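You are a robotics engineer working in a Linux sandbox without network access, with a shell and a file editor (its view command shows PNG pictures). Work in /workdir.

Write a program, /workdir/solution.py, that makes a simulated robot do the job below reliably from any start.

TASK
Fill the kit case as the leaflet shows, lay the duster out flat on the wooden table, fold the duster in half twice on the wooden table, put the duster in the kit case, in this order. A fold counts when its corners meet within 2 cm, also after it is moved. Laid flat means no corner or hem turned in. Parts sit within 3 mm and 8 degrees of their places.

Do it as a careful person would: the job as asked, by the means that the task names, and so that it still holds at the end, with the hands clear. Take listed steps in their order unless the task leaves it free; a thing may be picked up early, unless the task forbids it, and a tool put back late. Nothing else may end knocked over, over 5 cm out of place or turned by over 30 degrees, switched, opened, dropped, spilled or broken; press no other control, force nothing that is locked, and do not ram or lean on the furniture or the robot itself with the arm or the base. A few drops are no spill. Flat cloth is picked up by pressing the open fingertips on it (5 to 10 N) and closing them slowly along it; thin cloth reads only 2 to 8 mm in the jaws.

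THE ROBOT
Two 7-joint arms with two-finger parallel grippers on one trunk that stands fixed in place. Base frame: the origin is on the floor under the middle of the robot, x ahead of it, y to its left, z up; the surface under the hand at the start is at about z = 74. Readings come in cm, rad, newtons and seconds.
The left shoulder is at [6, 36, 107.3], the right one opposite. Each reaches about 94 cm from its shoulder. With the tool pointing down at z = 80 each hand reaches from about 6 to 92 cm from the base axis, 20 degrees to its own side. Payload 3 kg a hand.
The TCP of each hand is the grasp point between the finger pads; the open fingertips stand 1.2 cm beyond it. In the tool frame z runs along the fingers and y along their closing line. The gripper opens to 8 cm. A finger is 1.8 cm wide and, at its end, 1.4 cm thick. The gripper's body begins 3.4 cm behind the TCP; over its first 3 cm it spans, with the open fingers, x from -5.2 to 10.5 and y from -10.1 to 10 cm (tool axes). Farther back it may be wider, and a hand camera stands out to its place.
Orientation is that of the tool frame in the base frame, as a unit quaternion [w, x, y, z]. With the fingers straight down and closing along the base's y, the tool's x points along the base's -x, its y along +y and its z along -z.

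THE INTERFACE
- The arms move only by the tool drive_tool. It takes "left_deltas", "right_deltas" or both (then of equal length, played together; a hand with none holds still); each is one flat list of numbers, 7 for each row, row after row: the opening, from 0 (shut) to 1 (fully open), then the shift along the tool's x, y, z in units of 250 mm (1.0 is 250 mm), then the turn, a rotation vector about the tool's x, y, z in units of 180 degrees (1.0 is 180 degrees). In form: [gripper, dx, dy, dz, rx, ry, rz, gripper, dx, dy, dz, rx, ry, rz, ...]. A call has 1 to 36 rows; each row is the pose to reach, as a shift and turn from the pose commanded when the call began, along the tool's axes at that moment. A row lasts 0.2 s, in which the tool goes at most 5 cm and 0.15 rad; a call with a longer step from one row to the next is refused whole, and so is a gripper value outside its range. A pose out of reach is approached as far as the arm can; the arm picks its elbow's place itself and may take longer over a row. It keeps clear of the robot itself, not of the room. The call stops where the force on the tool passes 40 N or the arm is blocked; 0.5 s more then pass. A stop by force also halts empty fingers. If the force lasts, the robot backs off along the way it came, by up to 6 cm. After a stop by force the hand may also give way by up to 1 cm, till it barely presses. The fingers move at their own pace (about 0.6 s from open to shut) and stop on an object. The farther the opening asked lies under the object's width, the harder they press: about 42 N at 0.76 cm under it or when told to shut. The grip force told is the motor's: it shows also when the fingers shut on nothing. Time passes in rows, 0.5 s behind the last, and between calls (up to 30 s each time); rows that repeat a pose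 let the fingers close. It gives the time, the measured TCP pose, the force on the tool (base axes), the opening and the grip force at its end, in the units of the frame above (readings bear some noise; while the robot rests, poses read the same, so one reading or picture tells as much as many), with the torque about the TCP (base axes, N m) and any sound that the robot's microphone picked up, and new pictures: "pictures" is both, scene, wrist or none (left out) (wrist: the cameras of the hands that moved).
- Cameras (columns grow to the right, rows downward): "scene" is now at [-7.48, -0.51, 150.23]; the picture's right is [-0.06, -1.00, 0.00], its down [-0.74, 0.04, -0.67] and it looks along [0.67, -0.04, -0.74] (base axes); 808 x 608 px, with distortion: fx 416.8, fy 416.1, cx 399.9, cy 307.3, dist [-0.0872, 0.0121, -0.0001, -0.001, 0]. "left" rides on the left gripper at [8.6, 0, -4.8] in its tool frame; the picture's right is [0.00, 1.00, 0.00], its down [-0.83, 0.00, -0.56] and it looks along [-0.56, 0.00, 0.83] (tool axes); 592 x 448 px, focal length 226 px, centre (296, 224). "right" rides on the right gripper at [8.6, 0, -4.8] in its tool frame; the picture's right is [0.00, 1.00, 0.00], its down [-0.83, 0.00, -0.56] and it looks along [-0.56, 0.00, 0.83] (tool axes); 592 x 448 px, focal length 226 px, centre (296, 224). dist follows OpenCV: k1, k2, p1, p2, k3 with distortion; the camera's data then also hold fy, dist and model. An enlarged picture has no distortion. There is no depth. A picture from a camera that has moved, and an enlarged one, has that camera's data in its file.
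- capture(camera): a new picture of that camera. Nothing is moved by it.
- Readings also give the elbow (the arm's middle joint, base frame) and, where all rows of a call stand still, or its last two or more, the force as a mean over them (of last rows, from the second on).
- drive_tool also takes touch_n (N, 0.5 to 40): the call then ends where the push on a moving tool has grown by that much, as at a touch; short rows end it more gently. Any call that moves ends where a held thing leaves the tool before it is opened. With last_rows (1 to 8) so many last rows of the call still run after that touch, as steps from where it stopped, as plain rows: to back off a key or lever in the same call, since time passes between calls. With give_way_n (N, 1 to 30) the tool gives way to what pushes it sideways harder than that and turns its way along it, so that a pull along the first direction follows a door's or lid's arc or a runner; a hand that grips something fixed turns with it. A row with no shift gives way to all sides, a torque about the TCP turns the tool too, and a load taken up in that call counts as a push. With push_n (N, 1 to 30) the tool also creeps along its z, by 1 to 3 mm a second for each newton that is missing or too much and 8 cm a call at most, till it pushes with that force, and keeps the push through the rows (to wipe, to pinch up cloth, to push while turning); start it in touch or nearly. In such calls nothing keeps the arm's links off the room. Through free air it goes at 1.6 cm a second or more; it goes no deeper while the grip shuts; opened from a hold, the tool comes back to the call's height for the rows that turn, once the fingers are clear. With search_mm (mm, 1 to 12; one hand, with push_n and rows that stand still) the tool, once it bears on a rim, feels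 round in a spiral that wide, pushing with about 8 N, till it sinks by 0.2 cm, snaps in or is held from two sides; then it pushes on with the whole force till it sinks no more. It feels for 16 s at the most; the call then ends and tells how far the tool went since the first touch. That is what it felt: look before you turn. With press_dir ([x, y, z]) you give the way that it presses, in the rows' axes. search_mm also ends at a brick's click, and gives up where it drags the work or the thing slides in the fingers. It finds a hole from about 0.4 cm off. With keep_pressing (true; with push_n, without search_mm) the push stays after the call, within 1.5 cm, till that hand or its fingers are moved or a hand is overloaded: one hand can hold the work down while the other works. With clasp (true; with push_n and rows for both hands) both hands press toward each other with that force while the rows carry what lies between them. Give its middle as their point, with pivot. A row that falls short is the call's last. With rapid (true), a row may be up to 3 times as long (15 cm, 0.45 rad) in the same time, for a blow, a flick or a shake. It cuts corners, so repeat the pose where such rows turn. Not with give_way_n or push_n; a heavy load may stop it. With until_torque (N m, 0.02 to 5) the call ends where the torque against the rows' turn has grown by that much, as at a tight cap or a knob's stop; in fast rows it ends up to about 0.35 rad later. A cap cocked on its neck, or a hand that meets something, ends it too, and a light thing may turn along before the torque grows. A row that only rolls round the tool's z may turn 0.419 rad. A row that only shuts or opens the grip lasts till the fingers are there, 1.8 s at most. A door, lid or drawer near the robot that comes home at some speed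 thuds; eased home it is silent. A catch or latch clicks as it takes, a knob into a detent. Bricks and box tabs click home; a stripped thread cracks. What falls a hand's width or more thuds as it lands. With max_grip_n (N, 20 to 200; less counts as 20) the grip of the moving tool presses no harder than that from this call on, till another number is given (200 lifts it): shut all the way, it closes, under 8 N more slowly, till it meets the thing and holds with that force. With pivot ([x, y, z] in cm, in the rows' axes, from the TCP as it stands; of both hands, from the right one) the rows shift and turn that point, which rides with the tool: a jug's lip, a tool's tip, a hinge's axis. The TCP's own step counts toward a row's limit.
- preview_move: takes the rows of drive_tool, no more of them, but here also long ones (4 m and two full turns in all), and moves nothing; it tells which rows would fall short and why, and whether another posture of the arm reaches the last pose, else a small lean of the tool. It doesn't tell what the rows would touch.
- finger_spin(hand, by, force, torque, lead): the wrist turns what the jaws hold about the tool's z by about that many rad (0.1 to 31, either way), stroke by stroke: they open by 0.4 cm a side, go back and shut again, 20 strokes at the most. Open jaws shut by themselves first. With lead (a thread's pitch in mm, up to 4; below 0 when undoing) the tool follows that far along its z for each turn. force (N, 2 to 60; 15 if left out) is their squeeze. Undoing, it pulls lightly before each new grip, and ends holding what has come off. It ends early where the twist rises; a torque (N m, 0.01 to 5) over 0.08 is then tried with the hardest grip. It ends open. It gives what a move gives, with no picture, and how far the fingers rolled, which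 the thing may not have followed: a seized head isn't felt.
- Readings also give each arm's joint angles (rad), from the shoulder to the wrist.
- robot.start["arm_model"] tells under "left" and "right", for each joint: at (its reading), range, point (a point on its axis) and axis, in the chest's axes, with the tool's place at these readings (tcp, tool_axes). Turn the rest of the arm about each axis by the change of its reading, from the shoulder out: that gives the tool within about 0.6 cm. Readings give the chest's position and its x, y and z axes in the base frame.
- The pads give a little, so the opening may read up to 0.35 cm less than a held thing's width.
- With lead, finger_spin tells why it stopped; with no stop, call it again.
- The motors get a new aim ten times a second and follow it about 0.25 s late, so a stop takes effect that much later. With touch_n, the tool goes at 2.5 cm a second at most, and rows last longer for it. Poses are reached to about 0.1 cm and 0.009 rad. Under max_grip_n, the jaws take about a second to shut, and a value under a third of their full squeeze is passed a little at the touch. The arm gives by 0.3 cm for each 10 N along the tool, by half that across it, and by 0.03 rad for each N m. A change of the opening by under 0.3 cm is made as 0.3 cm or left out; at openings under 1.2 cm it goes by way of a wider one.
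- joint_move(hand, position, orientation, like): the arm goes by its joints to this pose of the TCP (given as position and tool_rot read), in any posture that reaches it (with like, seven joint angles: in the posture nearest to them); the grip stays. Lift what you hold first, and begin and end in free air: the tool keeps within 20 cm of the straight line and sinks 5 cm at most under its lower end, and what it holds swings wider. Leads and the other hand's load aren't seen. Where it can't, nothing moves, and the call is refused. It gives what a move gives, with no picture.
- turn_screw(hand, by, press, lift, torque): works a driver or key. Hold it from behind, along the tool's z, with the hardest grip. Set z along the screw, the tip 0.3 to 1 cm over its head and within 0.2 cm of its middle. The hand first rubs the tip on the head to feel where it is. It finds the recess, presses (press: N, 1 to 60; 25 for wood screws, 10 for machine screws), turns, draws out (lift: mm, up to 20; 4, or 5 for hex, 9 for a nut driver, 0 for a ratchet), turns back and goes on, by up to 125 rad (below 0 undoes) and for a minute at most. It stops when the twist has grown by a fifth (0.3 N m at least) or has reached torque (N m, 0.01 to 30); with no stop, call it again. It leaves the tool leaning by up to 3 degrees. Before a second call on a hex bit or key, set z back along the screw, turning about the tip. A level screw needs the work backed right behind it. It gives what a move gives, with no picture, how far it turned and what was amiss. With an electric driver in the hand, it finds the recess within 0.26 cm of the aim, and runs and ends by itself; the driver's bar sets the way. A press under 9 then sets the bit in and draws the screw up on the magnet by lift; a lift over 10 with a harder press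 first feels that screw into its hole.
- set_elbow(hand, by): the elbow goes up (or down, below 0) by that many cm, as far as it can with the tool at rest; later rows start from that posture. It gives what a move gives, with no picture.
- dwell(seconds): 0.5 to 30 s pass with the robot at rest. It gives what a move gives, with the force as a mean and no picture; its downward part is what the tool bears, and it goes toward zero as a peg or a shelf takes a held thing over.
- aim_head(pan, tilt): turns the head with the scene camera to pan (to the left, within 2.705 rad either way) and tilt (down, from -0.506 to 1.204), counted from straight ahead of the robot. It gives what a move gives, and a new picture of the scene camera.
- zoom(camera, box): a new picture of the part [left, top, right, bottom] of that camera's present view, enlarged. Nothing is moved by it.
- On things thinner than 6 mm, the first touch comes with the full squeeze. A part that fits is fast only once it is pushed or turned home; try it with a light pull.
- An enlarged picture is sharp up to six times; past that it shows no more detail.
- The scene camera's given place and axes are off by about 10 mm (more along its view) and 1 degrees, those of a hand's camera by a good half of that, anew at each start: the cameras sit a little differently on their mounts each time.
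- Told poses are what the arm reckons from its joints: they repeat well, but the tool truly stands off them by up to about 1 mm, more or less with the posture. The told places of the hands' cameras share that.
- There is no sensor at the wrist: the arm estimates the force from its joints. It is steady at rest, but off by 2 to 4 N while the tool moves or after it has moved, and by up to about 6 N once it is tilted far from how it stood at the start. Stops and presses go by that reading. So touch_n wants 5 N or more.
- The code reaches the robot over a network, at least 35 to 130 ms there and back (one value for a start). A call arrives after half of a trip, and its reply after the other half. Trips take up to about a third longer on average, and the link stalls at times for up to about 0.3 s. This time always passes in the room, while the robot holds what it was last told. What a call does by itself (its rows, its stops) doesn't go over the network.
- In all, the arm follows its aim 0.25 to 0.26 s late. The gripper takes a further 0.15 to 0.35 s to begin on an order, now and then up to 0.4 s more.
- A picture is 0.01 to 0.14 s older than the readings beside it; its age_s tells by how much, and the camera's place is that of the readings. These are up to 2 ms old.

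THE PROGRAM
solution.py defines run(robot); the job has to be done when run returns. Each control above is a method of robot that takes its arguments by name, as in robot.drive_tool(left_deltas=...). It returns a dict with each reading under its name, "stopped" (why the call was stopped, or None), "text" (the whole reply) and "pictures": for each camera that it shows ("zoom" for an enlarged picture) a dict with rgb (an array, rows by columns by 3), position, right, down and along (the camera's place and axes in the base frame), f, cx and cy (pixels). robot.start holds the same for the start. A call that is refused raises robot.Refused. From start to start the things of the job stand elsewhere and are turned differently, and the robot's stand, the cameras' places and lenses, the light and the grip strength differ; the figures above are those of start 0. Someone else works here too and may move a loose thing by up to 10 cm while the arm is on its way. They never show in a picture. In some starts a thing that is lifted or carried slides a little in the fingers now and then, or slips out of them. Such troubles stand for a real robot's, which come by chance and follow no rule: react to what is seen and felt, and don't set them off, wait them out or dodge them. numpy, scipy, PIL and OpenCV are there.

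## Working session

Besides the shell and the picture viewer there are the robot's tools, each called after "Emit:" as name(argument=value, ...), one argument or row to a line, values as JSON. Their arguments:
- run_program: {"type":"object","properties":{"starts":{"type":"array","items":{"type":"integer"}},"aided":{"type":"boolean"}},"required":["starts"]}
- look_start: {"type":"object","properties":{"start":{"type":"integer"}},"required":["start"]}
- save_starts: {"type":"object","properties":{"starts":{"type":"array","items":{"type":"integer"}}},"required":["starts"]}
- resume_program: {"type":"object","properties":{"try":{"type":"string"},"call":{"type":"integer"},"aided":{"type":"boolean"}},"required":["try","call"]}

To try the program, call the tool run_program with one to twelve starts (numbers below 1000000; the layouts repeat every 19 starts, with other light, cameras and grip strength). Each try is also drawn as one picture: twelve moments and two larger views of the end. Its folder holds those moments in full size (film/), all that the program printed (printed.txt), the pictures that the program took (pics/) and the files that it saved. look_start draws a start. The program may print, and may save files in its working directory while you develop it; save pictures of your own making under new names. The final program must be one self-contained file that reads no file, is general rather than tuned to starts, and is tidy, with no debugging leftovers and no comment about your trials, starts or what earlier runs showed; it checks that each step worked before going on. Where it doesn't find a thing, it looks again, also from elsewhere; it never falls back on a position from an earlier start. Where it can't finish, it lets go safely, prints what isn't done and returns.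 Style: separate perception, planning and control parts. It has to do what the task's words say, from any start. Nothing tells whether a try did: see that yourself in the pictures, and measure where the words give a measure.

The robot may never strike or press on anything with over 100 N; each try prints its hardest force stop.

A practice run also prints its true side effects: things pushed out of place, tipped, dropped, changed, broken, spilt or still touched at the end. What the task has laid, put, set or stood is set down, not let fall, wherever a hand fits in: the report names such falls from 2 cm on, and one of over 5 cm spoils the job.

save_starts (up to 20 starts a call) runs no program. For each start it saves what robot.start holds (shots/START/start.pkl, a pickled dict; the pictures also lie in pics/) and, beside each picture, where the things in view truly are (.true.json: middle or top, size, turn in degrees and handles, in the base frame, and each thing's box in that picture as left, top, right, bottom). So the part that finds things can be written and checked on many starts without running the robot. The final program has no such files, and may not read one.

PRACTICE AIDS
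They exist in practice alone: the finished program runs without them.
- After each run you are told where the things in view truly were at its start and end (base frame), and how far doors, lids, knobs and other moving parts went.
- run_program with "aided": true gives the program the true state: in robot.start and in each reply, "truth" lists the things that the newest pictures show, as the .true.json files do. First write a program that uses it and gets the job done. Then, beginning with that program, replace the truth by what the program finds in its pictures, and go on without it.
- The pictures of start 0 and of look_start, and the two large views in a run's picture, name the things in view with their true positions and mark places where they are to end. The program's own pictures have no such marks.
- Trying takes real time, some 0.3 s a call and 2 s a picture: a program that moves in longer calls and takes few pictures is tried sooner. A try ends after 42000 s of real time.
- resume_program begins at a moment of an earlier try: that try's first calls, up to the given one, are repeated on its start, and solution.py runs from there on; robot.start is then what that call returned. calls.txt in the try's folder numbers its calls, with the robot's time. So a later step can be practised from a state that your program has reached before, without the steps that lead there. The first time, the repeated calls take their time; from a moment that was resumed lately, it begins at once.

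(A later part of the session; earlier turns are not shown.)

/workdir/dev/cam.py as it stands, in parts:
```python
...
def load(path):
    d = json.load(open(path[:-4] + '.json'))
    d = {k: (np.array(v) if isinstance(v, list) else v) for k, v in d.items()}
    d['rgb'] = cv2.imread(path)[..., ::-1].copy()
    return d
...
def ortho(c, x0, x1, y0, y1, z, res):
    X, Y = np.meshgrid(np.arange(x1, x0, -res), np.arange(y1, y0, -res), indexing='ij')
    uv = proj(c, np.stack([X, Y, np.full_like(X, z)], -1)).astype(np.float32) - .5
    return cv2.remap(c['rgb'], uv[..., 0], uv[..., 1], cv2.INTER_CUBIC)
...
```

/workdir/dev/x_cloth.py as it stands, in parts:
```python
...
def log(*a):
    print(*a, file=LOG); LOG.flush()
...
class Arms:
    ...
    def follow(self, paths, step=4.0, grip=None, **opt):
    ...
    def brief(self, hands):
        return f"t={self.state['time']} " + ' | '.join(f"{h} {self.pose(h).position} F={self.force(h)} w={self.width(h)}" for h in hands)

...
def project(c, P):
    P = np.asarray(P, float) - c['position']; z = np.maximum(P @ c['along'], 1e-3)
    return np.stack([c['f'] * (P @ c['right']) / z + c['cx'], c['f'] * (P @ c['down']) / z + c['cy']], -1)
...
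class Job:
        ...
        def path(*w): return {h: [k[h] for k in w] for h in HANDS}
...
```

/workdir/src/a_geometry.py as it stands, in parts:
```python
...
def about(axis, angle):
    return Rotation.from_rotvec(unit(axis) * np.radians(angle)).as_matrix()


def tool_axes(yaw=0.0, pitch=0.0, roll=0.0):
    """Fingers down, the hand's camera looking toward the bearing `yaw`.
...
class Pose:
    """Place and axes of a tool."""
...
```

View /workdir/v/a.png

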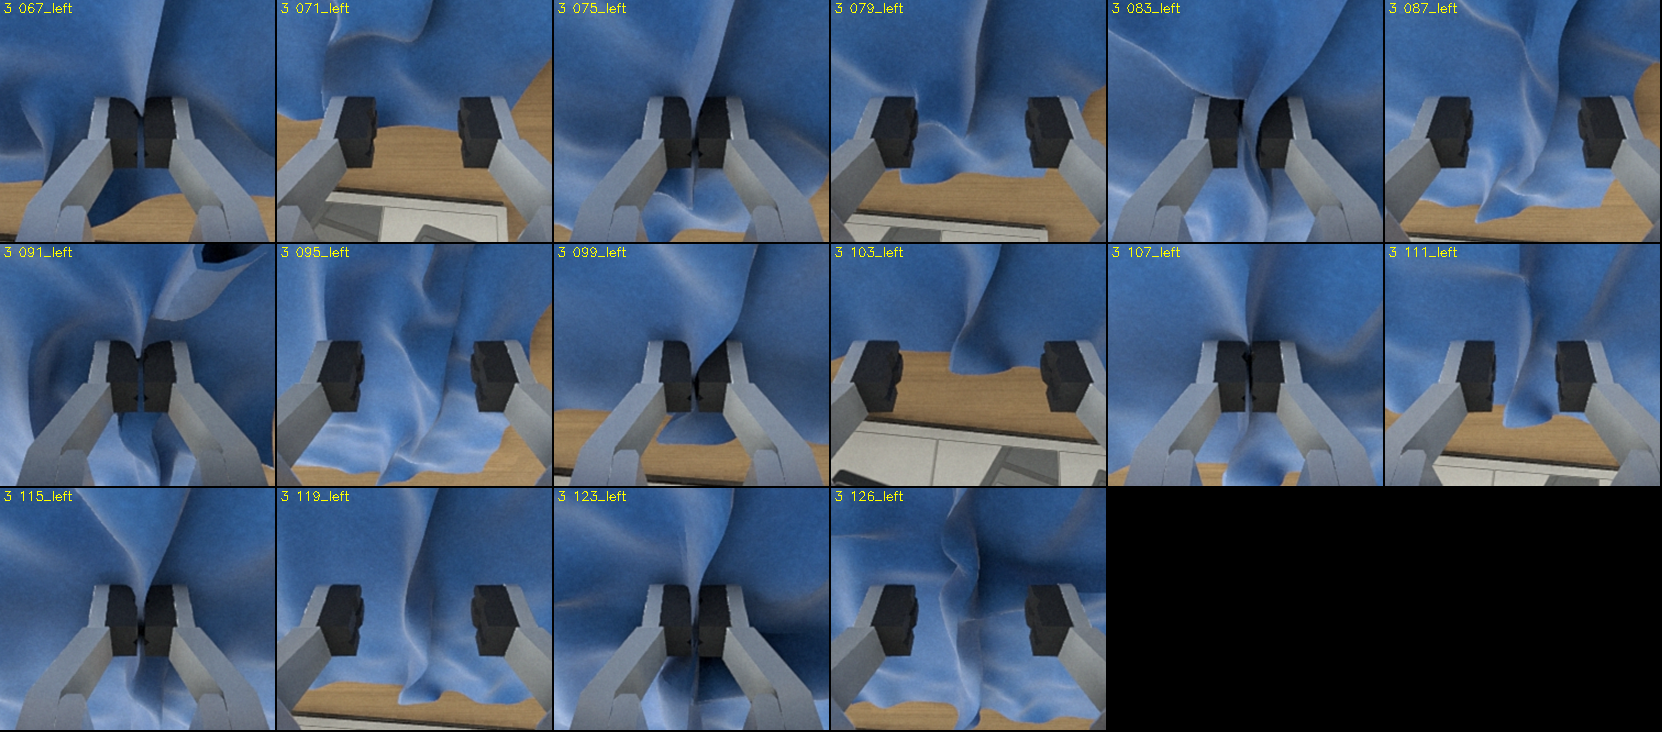

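```bash
cd /workdir
cat > dev/e6.py <<'EOF'
def run(robot):
    j = Job(robot); a = j.a; tx, ty = j.tx, j.ty
    D = {}
    def keep(name, rep, cam):
        D[name] = dict(rep['pictures'][cam]); D[name]['state'] = {k: v for k, v in a.state.items() if k.startswith(('left', 'right'))}
    def shot(name, h, p, yaw, pitch=0, target=None, half=12):
        rep = a.follow({h: Pose(p, tool_axes(yaw, pitch))}, pictures='wrist')
        keep(name, rep, h); log(name, a.brief([h]), np.round(p, 1))
        if target is not None:
            c = rep['pictures'][h]
            uv = project(c, [[target[0] + i * 4, target[1] + k * 11, 78] for i in (-1, 1) for k in (-1, 1)])
            box = [int(max(uv[:, 0].min() - 8, 0)), int(max(uv[:, 1].min() - 8, 0)), int(min(uv[:, 0].max() + 8, 592)), int(min(uv[:, 1].max() + 8, 448))]
            keep(name + '_z', robot.zoom(camera=h, box=box), 'zoom')
    rep = a.follow({'left': Pose((38, 30, 114), tool_axes(0, 0)), 'right': Pose((40, -34, 114), tool_axes(0, 0))}, pictures='both')
    for c in ('left', 'right', 'scene'): keep('first_' + c, rep, c)
    B = np.array([tx - 4, ty - 27.5])
    shot('r0', 'right', (B[0] - 8, B[1], 108), 0, 10, B)
    shot('r1', 'right', (B[0] - 4, B[1] + 2, 94), 0, 10, B)
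    shot('r2', 'right', (B[0] - 6, B[1] - 2, 100), 70, 10, B)
    shot('r3', 'right', (B[0] - 6, B[1] + 3, 100), -80, 10, B)
    shot('p0', 'right', (tx - 20, ty - 42, 102), -80, 15)
    shot('p1', 'right', (tx + 2, ty - 42, 106), -80, 15)
    shot('p2', 'right', (tx - 12, ty - 40, 112), -20, 10)
    a.follow({'right': Pose((30, -42, 112), tool_axes(0))})
    shot('l0', 'left', (B[0] - 8, B[1] + 24, 108), -90, 0, B)
    shot('l1', 'left', (B[0] - 12, B[1] + 20, 104), -30, 0, B)
    shot('l2', 'left', (B[0] - 6, B[1] + 22, 104), -140, 0, B)
    if abs(tx - 70) < 1 and abs(ty + 6.5) < 1:
        for k, yaw in enumerate((-90, 0, -180)):
            a.follow({'left': Pose((45, 10, 105), tool_axes(yaw)), 'right': Pose((45, -22, 112), about([1, 0, 0], 50) @ tool_axes(90))}, pictures='wrist')
            keep(f'hand{k}', robot.zoom(camera='right', box=[176, 130, 416, 310]), 'zoom')
    D['truth'] = robot.start['truth']; D['txy'] = (tx, ty)
    pickle.dump(D, open('data.pkl', 'wb'))
EOF
cat src/a_geometry.py dev/x_cloth.py dev/e6.py > solution.py
```

```text
(no output)
```

Emit:
run_program(
  starts=[0,1,2,3,5,7,9,15,16,17],
  aided=true,
)

```text
start 0: the program ran to its end; ended at 46 s after 25 calls; force stops 0; side effects: none; picture: runs/007_start0/film.png
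truly, at the start (base frame, cm): contact fluid bottle middle [50.6, -56.9, 78.3], turned -3.0 degrees; swab tube middle [69.2, -50.6, 78.3], turned 2.0 degrees; polish tin middle [42.2, -56.1, 76.8], turned 97.0 degrees; dust brush middle [64.4, -53.1, 77.8], turned -86.0 degrees; cleaning cartridge middle [83.7, -44.5, 77.3], turned -151.0 degrees; duster middle [63.3, 26.4, 76.1], its own corners [[58.1, 19.7, 74.2], [51.3, 28.1, 74.8], [67.1, 22.5, 79.4], [64.8, 20.5, 74.1]], 21% lying open; wooden table top [70.0, -6.5, 74.0], turned 90.0 degrees; kit case top [50.7, -34.0, 74.4], turned 90.0 degrees; leaflet middle [87.5, -15.6, 87.3], turned -93.0 degrees; kit case middle [55.0, -34.0, 76.0], turned -90.0 degrees
truly, at the end (base frame, cm): contact fluid bottle middle [50.6, -56.9, 78.3], turned -3.0 degrees; swab tube middle [69.2, -50.6, 78.3], turned 2.0 degrees; polish tin middle [42.2, -56.1, 76.8], turned 97.0 degrees; dust brush middle [64.4, -53.1, 77.8], turned -86.0 degrees; cleaning cartridge middle [83.7, -44.5, 77.3], turned -151.0 degrees; duster middle [63.3, 26.4, 76.1], its own corners [[58.1, 19.7, 74.2], [51.3, 28.1, 74.8], [67.1, 22.5, 79.4], [64.8, 20.5, 74.1]], 21% lying open; wooden table top [70.0, -6.5, 74.0], turned 90.0 degrees; kit case top [50.7, -34.0, 74.4], turned 90.0 degrees; kit case middle [55.0, -34.0, 76.0], turned -90.0 degrees

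start 1: the program ran to its end; ended at 34 s after 19 calls; force stops 0; side effects: none; picture: runs/007_start1/film.png
truly, at the start (base frame, cm): contact fluid bottle middle [61.5, -61.2, 78.3], turned -57.0 degrees; swab tube middle [52.5, -67.8, 78.3], turned -130.0 degrees; polish tin middle [45.0, -66.7, 76.8], turned 165.0 degrees; dust brush middle [52.0, -62.2, 77.8], turned -112.0 degrees; cleaning cartridge middle [63.4, -66.7, 77.3], turned -12.0 degrees; duster middle [62.5, 19.4, 76.2], its own corners [[62.4, 13.8, 74.1], [51.6, 16.0, 74.1], [65.2, 17.0, 79.5], [71.6, 14.5, 74.1]], 21% lying open; wooden table top [70.0, -16.5, 74.0], turned 90.0 degrees; kit case top [50.7, -44.0, 74.4], turned 90.0 degrees
truly, at the end (base frame, cm): contact fluid bottle middle [61.5, -61.2, 78.3], turned -57.0 degrees; swab tube middle [52.5, -67.8, 78.3], turned -130.0 degrees; polish tin middle [45.0, -66.7, 76.8], turned 165.0 degrees; dust brush middle [52.0, -62.2, 77.8], turned -112.0 degrees; cleaning cartridge middle [63.4, -66.7, 77.3], turned -12.0 degrees; duster middle [62.5, 19.4, 76.2], its own corners [[62.4, 13.8, 74.1], [51.6, 16.0, 74.1], [65.2, 17.0, 79.5], [71.6, 14.5, 74.1]], 21% lying open; wooden table top [70.0, -16.5, 74.0], turned 90.0 degrees; kit case top [50.7, -44.0, 74.4], turned 90.0 degrees; kit case middle [55.0, -44.0, 76.0], turned -90.0 degrees; leaflet middle [85.7, -35.5, 87.3], turned -83.0 degrees

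start 2: the program ran to its end; ended at 33 s after 19 calls; force stops 0; side effects: none; picture: runs/007_start2/film.png
truly, at the start (base frame, cm): contact fluid bottle middle [45.0, -57.0, 78.3], turned -132.0 degrees; swab tube middle [70.4, -60.9, 78.3], turned -67.0 degrees; polish tin middle [76.8, -51.9, 76.8], turned -117.0 degrees; dust brush middle [58.1, -61.4, 77.8], turned -55.0 degrees; cleaning cartridge middle [45.8, -64.0, 77.3], turned -150.0 degrees; duster middle [53.9, 13.9, 76.3], its own corners [[52.9, 7.3, 74.1], [42.3, 11.8, 74.1], [56.3, 11.0, 80.0], [65.8, 10.7, 74.1]], 21% lying open; wooden table top [65.0, -11.5, 74.0], turned 90.0 degrees; kit case top [45.7, -39.0, 74.4], turned 90.0 degrees; leaflet middle [78.6, -15.1, 87.3], turned -84.0 degrees; kit case middle [50.0, -39.0, 76.0], turned -90.0 degrees
truly, at the end (base frame, cm): contact fluid bottle middle [45.0, -57.0, 78.3], turned -132.0 degrees; swab tube middle [70.4, -60.9, 78.3], turned -67.0 degrees; polish tin middle [76.8, -51.9, 76.8], turned -117.0 degrees; dust brush middle [58.1, -61.4, 77.8], turned -55.0 degrees; cleaning cartridge middle [45.8, -64.0, 77.3], turned -150.0 degrees; duster middle [53.9, 13.9, 76.3], its own corners [[52.9, 7.3, 74.1], [42.3, 11.8, 74.1], [56.3, 11.0, 80.0], [65.8, 10.7, 74.1]], 21% lying open; wooden table top [65.0, -11.5, 74.0], turned 90.0 degrees; kit case top [45.7, -39.0, 74.4], turned 90.0 degrees; leaflet middle [78.6, -15.1, 87.3], turned -84.0 degrees; kit case middle [50.0, -39.0, 76.0], turned -90.0 degrees

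start 3: the program ran to its end; ended at 31 s after 19 calls; force stops 0; side effects: none; picture: runs/007_start3/film.png
truly, at the start (base frame, cm): contact fluid bottle middle [63.5, -51.5, 78.3], turned -150.0 degrees; swab tube middle [58.4, -43.5, 78.3], turned -45.0 degrees; polish tin middle [91.9, -31.8, 76.8], turned -74.0 degrees; dust brush middle [57.1, -49.9, 77.8], turned -62.0 degrees; cleaning cartridge middle [48.5, -53.0, 77.3], turned 149.0 degrees; duster middle [61.0, 26.1, 76.1], its own corners [[58.7, 19.7, 74.1], [49.6, 27.2, 74.1], [65.3, 23.2, 79.4], [67.6, 18.2, 74.1]], 22% lying open; wooden table top [75.0, -1.5, 74.0], turned 90.0 degrees; kit case top [55.7, -29.0, 74.4], turned 90.0 degrees; kit case middle [60.0, -29.0, 76.0], turned -90.0 degrees
truly, at the end (base frame, cm): contact fluid bottle middle [63.5, -51.5, 78.3], turned -150.0 degrees; swab tube middle [58.4, -43.5, 78.3], turned -45.0 degrees; polish tin middle [91.9, -31.8, 76.8], turned -74.0 degrees; dust brush middle [57.1, -49.9, 77.8], turned -62.0 degrees; cleaning cartridge middle [48.5, -53.0, 77.3], turned 149.0 degrees; duster middle [61.0, 26.1, 76.1], its own corners [[58.7, 19.7, 74.1], [49.6, 27.2, 74.1], [65.3, 23.2, 79.4], [67.6, 18.2, 74.1]], 22% lying open; wooden table top [75.0, -1.5, 74.0], turned 90.0 degrees; kit case top [55.7, -29.0, 74.4], turned 90.0 degrees; leaflet middle [91.2, -0.5, 87.3], turned -102.0 degrees; kit case middle [60.0, -29.0, 76.0], turned -90.0 degrees

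start 5: the program ran to its end; ended at 32 s after 19 calls; force stops 0; side effects: none; picture: runs/007_start5/film.png
truly, at the start (base frame, cm): contact fluid bottle middle [42.9, -75.0, 78.3], turned 29.0 degrees; swab tube middle [37.5, -67.2, 78.3], turned -101.0 degrees; polish tin middle [79.7, -67.6, 76.8], turned -94.0 degrees; dust brush middle [48.9, -69.4, 77.8], turned -101.0 degrees; cleaning cartridge middle [69.4, -71.5, 77.3], turned -70.0 degrees; duster middle [59.5, 15.6, 76.4], its own corners [[56.2, 10.4, 74.1], [48.2, 18.0, 74.1], [62.5, 12.9, 80.1], [63.0, 8.5, 74.1]], 20% lying open; wooden table top [65.0, -21.5, 74.0], turned 90.0 degrees; kit case top [45.7, -49.0, 74.4], turned 90.0 degrees
truly, at the end (base frame, cm): contact fluid bottle middle [42.9, -75.0, 78.3], turned 29.0 degrees; swab tube middle [37.5, -67.2, 78.3], turned -101.0 degrees; polish tin middle [79.7, -67.6, 76.8], turned -94.0 degrees; dust brush middle [48.9, -69.4, 77.8], turned -101.0 degrees; cleaning cartridge middle [69.4, -71.5, 77.3], turned -70.0 degrees; duster middle [59.5, 15.6, 76.4], its own corners [[56.2, 10.4, 74.1], [48.2, 18.0, 74.1], [62.5, 12.9, 80.1], [63.0, 8.5, 74.1]], 20% lying open; wooden table top [65.0, -21.5, 74.0], turned 90.0 degrees; kit case top [45.7, -49.0, 74.4], turned 90.0 degrees; kit case middle [50.0, -49.0, 76.0], turned -90.0 degrees; leaflet middle [82.2, -36.5, 87.3], turned -73.0 degrees

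start 7: the program ran to its end; ended at 32 s after 19 calls; force stops 0; side effects: none; picture: runs/007_start7/film.png
truly, at the start (base frame, cm): contact fluid bottle middle [87.7, -38.9, 78.3], turned 146.0 degrees; swab tube middle [84.2, -49.2, 78.3], turned 1.0 degrees; polish tin middle [84.4, -56.4, 76.8], turned 124.0 degrees; dust brush middle [65.5, -50.1, 77.8], turned -85.0 degrees; cleaning cartridge middle [68.4, -58.9, 77.3], turned -150.0 degrees; duster middle [76.7, 29.7, 76.1], its own corners [[73.7, 25.4, 74.1], [65.5, 32.1, 74.1], [76.0, 27.1, 79.3], [83.0, 18.0, 74.1]], 24% lying open; wooden table top [80.0, -6.5, 74.0], turned 90.0 degrees; kit case top [60.7, -34.0, 74.4], turned 90.0 degrees; kit case middle [65.0, -34.0, 76.0], turned -90.0 degrees
truly, at the end (base frame, cm): contact fluid bottle middle [87.7, -38.9, 78.3], turned 146.0 degrees; swab tube middle [84.2, -49.2, 78.3], turned 1.0 degrees; polish tin middle [84.4, -56.4, 76.8], turned 124.0 degrees; dust brush middle [65.5, -50.1, 77.8], turned -85.0 degrees; cleaning cartridge middle [68.4, -58.9, 77.3], turned -150.0 degrees; duster middle [76.7, 29.7, 76.1], its own corners [[73.7, 25.4, 74.1], [65.5, 32.1, 74.1], [76.0, 27.1, 79.3], [83.0, 18.0, 74.1]], 24% lying open; wooden table top [80.0, -6.5, 74.0], turned 90.0 degrees; kit case top [60.7, -34.0, 74.4], turned 90.0 degrees; kit case middle [65.0, -34.0, 76.0], turned -90.0 degrees; leaflet middle [99.6, -8.0, 87.3], turned -87.0 degrees

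start 9: the program ran to its end; ended at 32 s after 19 calls; force stops 0; side effects: none; picture: runs/007_start9/film.png
truly, at the start (base frame, cm): contact fluid bottle middle [84.0, -58.7, 78.3], turned 156.0 degrees; swab tube middle [80.0, -47.0, 78.3], turned -41.0 degrees; polish tin middle [80.8, -40.2, 76.8], turned -7.0 degrees; dust brush middle [71.0, -48.4, 77.8], turned -66.0 degrees; cleaning cartridge middle [54.0, -55.4, 77.3], turned 122.0 degrees; duster middle [62.0, 27.8, 76.2], its own corners [[60.0, 21.7, 74.1], [50.9, 27.5, 74.5], [62.5, 25.3, 80.5], [67.3, 19.5, 74.1]], 22% lying open; wooden table top [75.0, -6.5, 74.0], turned 90.0 degrees; kit case top [55.7, -34.0, 74.4], turned 90.0 degrees; kit case middle [60.0, -34.0, 76.0], turned -90.0 degrees
truly, at the end (base frame, cm): contact fluid bottle middle [84.0, -58.7, 78.3], turned 156.0 degrees; swab tube middle [80.0, -47.0, 78.3], turned -41.0 degrees; polish tin middle [80.8, -40.2, 76.8], turned -7.0 degrees; dust brush middle [71.0, -48.4, 77.8], turned -66.0 degrees; cleaning cartridge middle [54.0, -55.4, 77.3], turned 122.0 degrees; duster middle [62.0, 27.8, 76.2], its own corners [[60.0, 21.7, 74.1], [50.9, 27.5, 74.5], [62.5, 25.3, 80.5], [67.3, 19.5, 74.1]], 22% lying open; wooden table top [75.0, -6.5, 74.0], turned 90.0 degrees; kit case top [55.7, -34.0, 74.4], turned 90.0 degrees; kit case middle [60.0, -34.0, 76.0], turned -90.0 degrees; leaflet middle [96.8, -19.4, 87.3], turned -94.0 degrees

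start 15: the program ran to its end; ended at 30 s after 19 calls; force stops 0; side effects: none; picture: runs/007_start15/film.png
truly, at the start (base frame, cm): contact fluid bottle middle [69.9, -41.8, 78.3], turned 125.0 degrees; swab tube middle [64.2, -39.6, 78.3], turned 54.0 degrees; polish tin middle [51.5, -57.0, 76.8], turned -15.0 degrees; dust brush middle [43.1, -51.0, 77.8], turned -65.0 degrees; cleaning cartridge middle [33.4, -51.1, 77.3], turned -24.0 degrees; duster middle [54.4, 27.2, 76.1], its own corners [[51.0, 23.1, 74.1], [42.4, 29.6, 74.1], [59.0, 24.9, 78.6], [62.6, 19.3, 74.1]], 23% lying open; wooden table top [60.0, -6.5, 74.0], turned 90.0 degrees; kit case top [40.7, -34.0, 74.4], turned 90.0 degrees; leaflet middle [75.6, -5.7, 87.3], turned -80.0 degrees; kit case middle [45.0, -34.0, 76.0], turned -90.0 degrees
truly, at the end (base frame, cm): contact fluid bottle middle [69.9, -41.8, 78.3], turned 125.0 degrees; swab tube middle [64.2, -39.6, 78.3], turned 54.0 degrees; polish tin middle [51.5, -57.0, 76.8], turned -15.0 degrees; dust brush middle [43.1, -51.0, 77.8], turned -65.0 degrees; cleaning cartridge middle [33.4, -51.1, 77.3], turned -24.0 degrees; duster middle [54.4, 27.2, 76.1], its own corners [[51.0, 23.1, 74.1], [42.4, 29.6, 74.1], [59.0, 24.9, 78.6], [62.6, 19.3, 74.1]], 23% lying open; wooden table top [60.0, -6.5, 74.0], turned 90.0 degrees; kit case top [40.7, -34.0, 74.4], turned 90.0 degrees; leaflet middle [75.6, -5.7, 87.3], turned -80.0 degrees; kit case middle [45.0, -34.0, 76.0], turned -90.0 degrees

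start 16: the program ran to its end; ended at 32 s after 19 calls; force stops 0; side effects: none; picture: runs/007_start16/film.png
truly, at the start (base frame, cm): contact fluid bottle middle [83.6, -40.5, 78.3], turned -100.0 degrees; swab tube middle [46.1, -43.6, 78.3], turned 40.0 degrees; polish tin middle [54.3, -47.1, 76.8], turned 168.0 degrees; dust brush middle [68.1, -48.1, 77.8], turned -103.0 degrees; cleaning cartridge middle [74.4, -47.0, 77.3], turned 115.0 degrees; duster middle [71.9, 30.1, 76.1], its own corners [[67.4, 23.7, 74.1], [60.6, 33.3, 74.2], [73.3, 26.1, 78.4], [75.6, 23.8, 74.1]], 22% lying open; wooden table top [75.0, -1.5, 74.0], turned 90.0 degrees; kit case top [55.7, -29.0, 74.4], turned 90.0 degrees; kit case middle [60.0, -29.0, 76.0], turned -90.0 degrees
truly, at the end (base frame, cm): contact fluid bottle middle [83.6, -40.5, 78.3], turned -100.0 degrees; swab tube middle [46.1, -43.6, 78.3], turned 40.0 degrees; polish tin middle [54.3, -47.1, 76.8], turned 168.0 degrees; dust brush middle [68.1, -48.1, 77.8], turned -103.0 degrees; cleaning cartridge middle [74.4, -47.0, 77.3], turned 115.0 degrees; duster middle [71.9, 30.1, 76.1], its own corners [[67.4, 23.7, 74.1], [60.6, 33.3, 74.2], [73.3, 26.1, 78.4], [75.6, 23.8, 74.1]], 22% lying open; wooden table top [75.0, -1.5, 74.0], turned 90.0 degrees; kit case top [55.7, -29.0, 74.4], turned 90.0 degrees; leaflet middle [92.0, -13.4, 87.3], turned -87.0 degrees; kit case middle [60.0, -29.0, 76.0], turned -90.0 degrees

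start 17: the program ran to its end; ended at 32 s after 19 calls; force stops 0; side effects: none; picture: runs/007_start17/film.png
truly, at the start (base frame, cm): contact fluid bottle middle [73.6, -58.9, 78.3], turned -154.0 degrees; swab tube middle [33.0, -59.4, 78.3], turned 47.0 degrees; polish tin middle [33.5, -68.2, 76.8], turned 140.0 degrees; dust brush middle [49.1, -58.5, 77.8], turned -70.0 degrees; cleaning cartridge middle [65.1, -61.2, 77.3], turned -3.0 degrees; duster middle [48.2, 10.9, 76.3], its own corners [[45.2, 5.5, 74.1], [37.6, 14.9, 74.1], [50.2, 7.6, 79.2], [53.1, 1.0, 74.5]], 20% lying open; wooden table top [60.0, -16.5, 74.0], turned 90.0 degrees; kit case top [40.7, -44.0, 74.4], turned 90.0 degrees; kit case middle [45.0, -44.0, 76.0], turned -90.0 degrees; leaflet middle [78.8, -23.6, 87.3], turned -99.0 degrees
truly, at the end (base frame, cm): contact fluid bottle middle [73.6, -58.9, 78.3], turned -154.0 degrees; swab tube middle [33.0, -59.4, 78.3], turned 47.0 degrees; polish tin middle [33.5, -68.2, 76.8], turned 140.0 degrees; dust brush middle [49.1, -58.5, 77.8], turned -70.0 degrees; cleaning cartridge middle [65.1, -61.2, 77.3], turned -3.0 degrees; duster middle [48.2, 10.9, 76.3], its own corners [[45.2, 5.5, 74.1], [37.6, 14.9, 74.1], [50.2, 7.6, 79.2], [53.1, 1.0, 74.5]], 20% lying open; wooden table top [60.0, -16.5, 74.0], turned 90.0 degrees; kit case top [40.7, -44.0, 74.4], turned 90.0 degrees; leaflet middle [78.8, -23.6, 87.3], turned -99.0 degrees; kit case middle [45.0, -44.0, 76.0], turned -90.0 degrees
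```

```bash
cd /workdir; cat runs/007_start5/log.txt; grep -h STOP runs/007*/log.txt; python3 - <<'EOF'
import pickle, cv2, numpy as np
D=pickle.load(open('runs/007_start0/data.pkl','rb'))
ks=['first_right','first_left','r1_z','r2_z','r3_z','p0','p1','l0_z','l2_z','hand0','hand1','hand2']
ims=[cv2.putText(D[k]['rgb'][...,::-1].copy(),k,(5,15),0,.5,(0,255,255),1) for k in ks]
cv2.imwrite('v/a.png',np.vstack([np.hstack(ims[k:k+3]) for k in range(0,12,3)]))
EOF
```

```text
r0 t=5.5 right [ 53.06 -49.1  108.03] F=[-0.5 -2.6  2.2] w=8.0 [ 53. -49. 108.]
r1 t=7.2 right [ 56.91 -47.01  93.9 ] F=[-0.8 -0.4  0.5] w=8.0 [ 57. -47.  94.]
r2 t=9.9 right [ 54.98 -51.03  99.99] F=[-0.5 -1.7  0.7] w=8.0 [ 55. -51. 100.]
r3 t=14.5 right [ 54.97 -45.97 100.02] F=[ 2.3 -1.7  1.4] w=8.0 [ 55. -46. 100.]
p0 t=16.6 right [ 45.1  -63.6  102.03] F=[ 0.7 -2.   1.1] w=8.0 [ 45.  -63.5 102. ]
p1 t=18.3 right [ 67.02 -63.34 105.99] F=[ 1.6 -0.5  1.2] w=8.0 [ 67.  -63.5 106. ]
p2 t=20.7 right [ 52.98 -61.43 111.9 ] F=[ 0.4 -1.1  1.8] w=8.0 [ 53.  -61.5 112. ]
l0 t=27.7 left [ 52.99 -24.8  108.19] F=[ 0.9 -2.3 -1.3] w=8.0 [ 53. -25. 108.]
l1 t=30.0 left [ 48.98 -29.03 103.99] F=[-0.3 -1.2  0.2] w=8.0 [ 49. -29. 104.]
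l2 t=32.3 left [ 51.9  -27.8  103.89] F=[-2.2 -1.9 -1.3] w=8.0 [ 55. -27. 104.]
```

View /workdir/v/a.png

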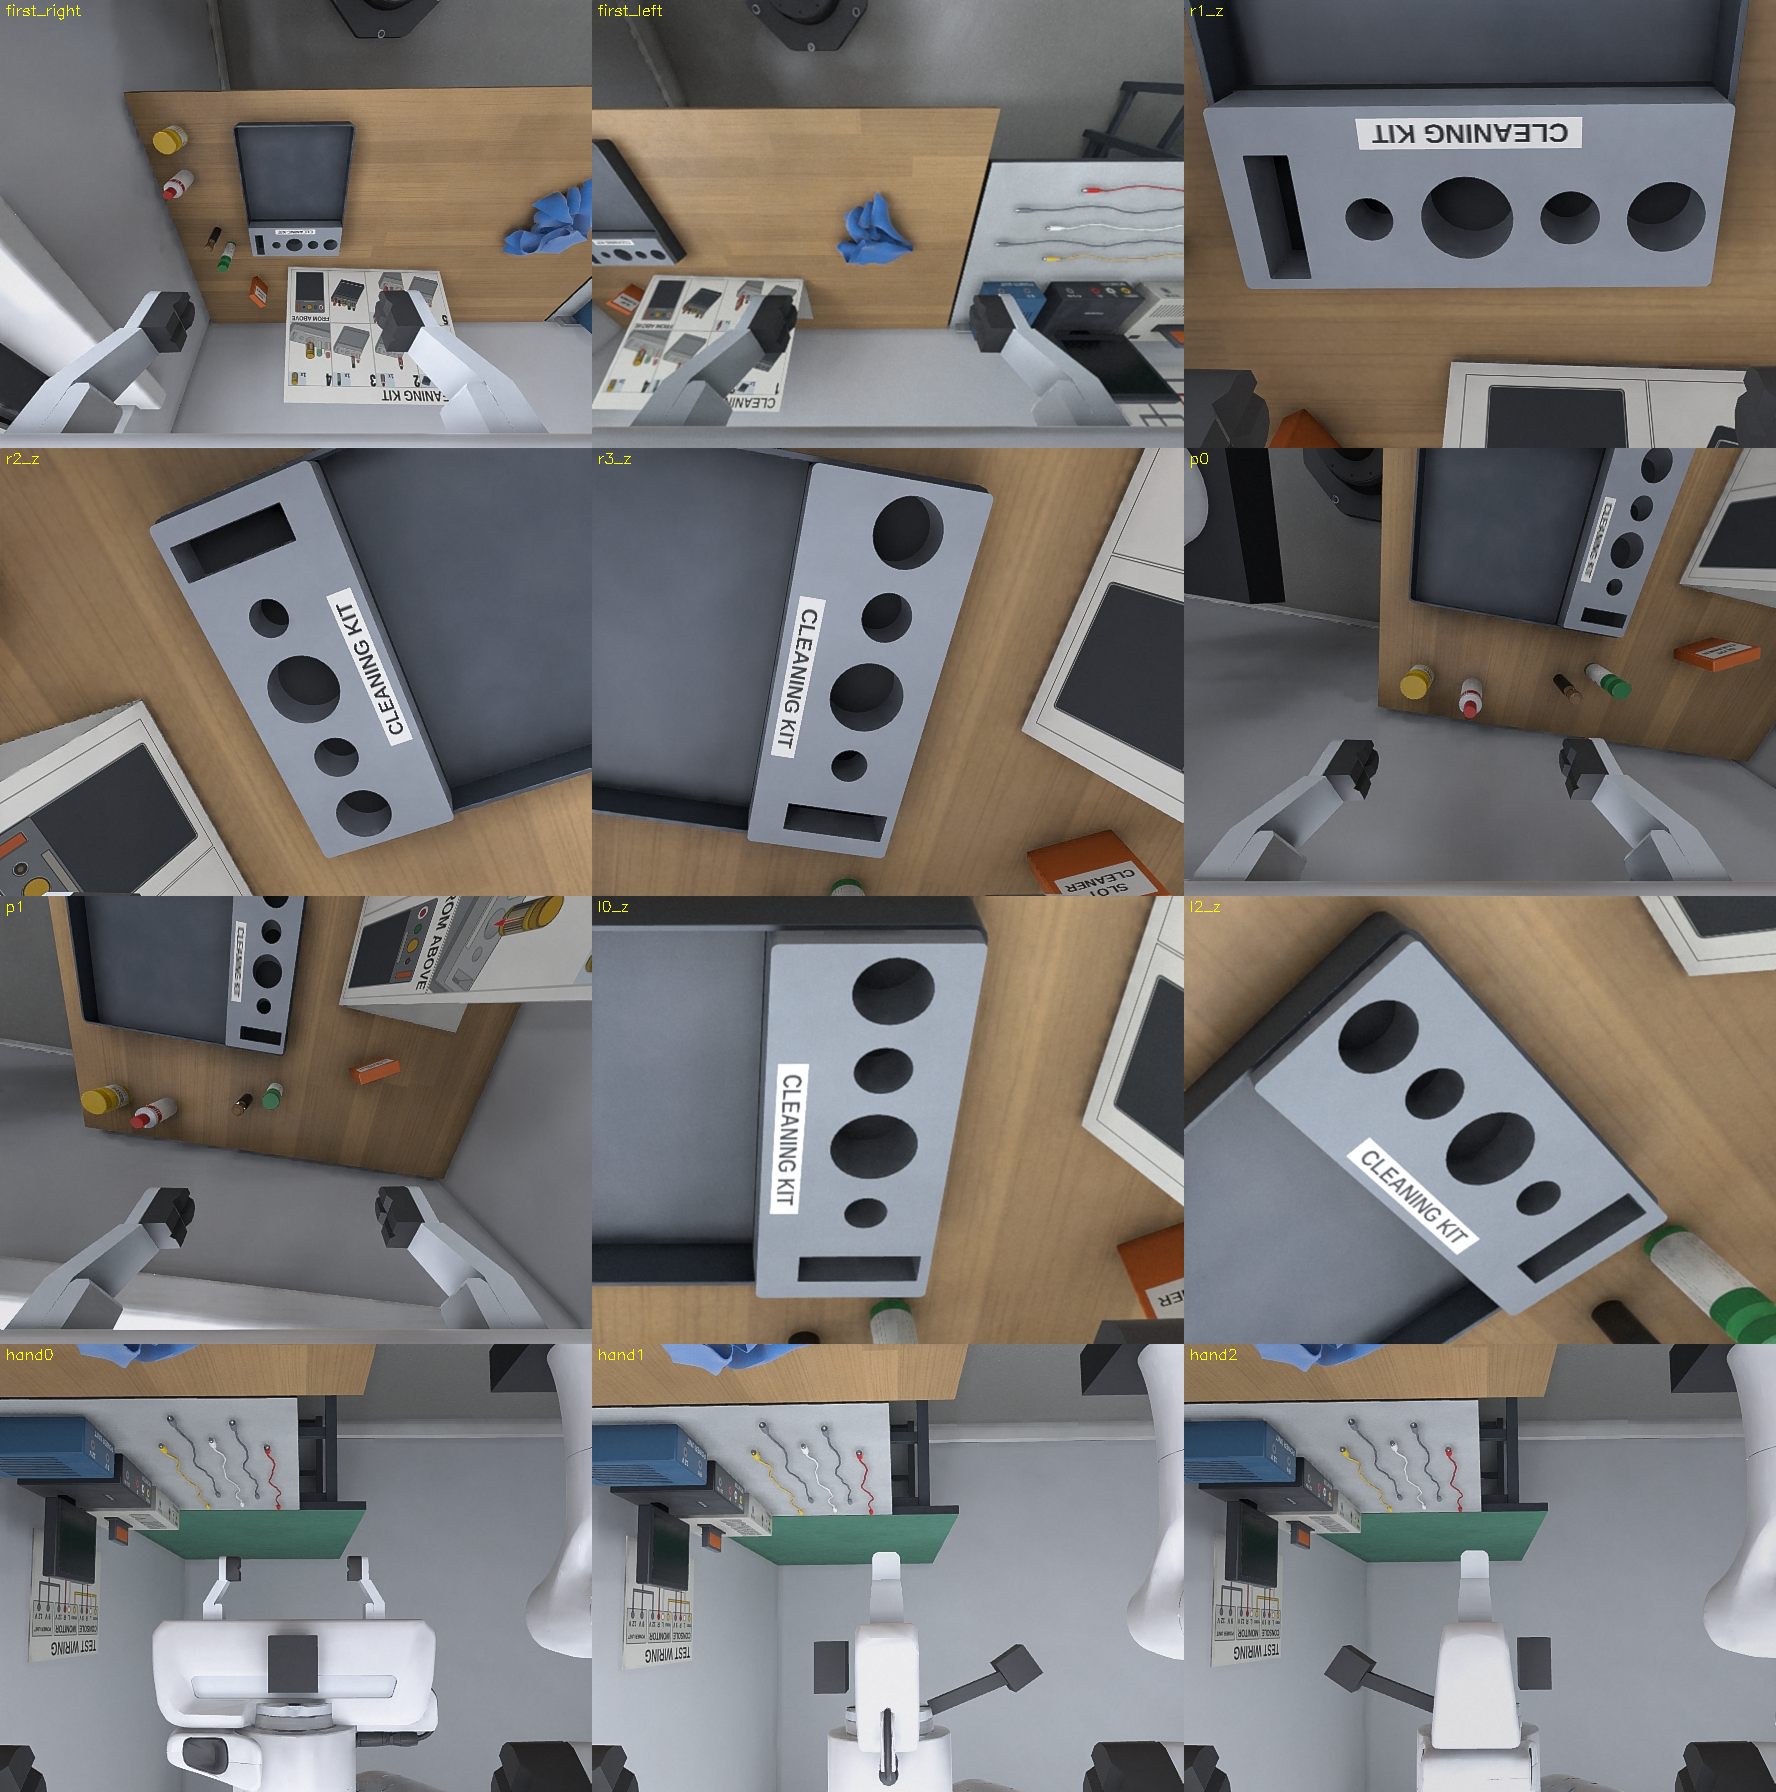

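```bash
cd /workdir
python3 - <<'EOF'
import sys; sys.path.insert(0,'dev')
from cam import *
D=pickle.load(open('runs/007_start0/data.pkl','rb'))
tx,ty=D['txy']; cx,cy=tx-15,ty-27.5
im=ortho(D['r1_z'],cx-17,cx+17,cy-13,cy+13,78,.025)[:520][...,::-1].copy()
for k in range(-13,14):
    cv2.line(im,(int((13-k)*40),0),(int((13-k)*40),8),(0,255,255),1); cv2.putText(im,str(k),(int((13-k)*40)-8,20),0,.4,(0,255,255),1)
for k in range(4,18):
    cv2.line(im,(0,int((17-k)*40)),(8,int((17-k)*40)),(0,255,255),1); cv2.putText(im,str(k),(10,int((17-k)*40)+4),0,.4,(0,255,255),1)
cv2.imwrite('v/a.png',im)
EOF
```

```text
(no output)
```

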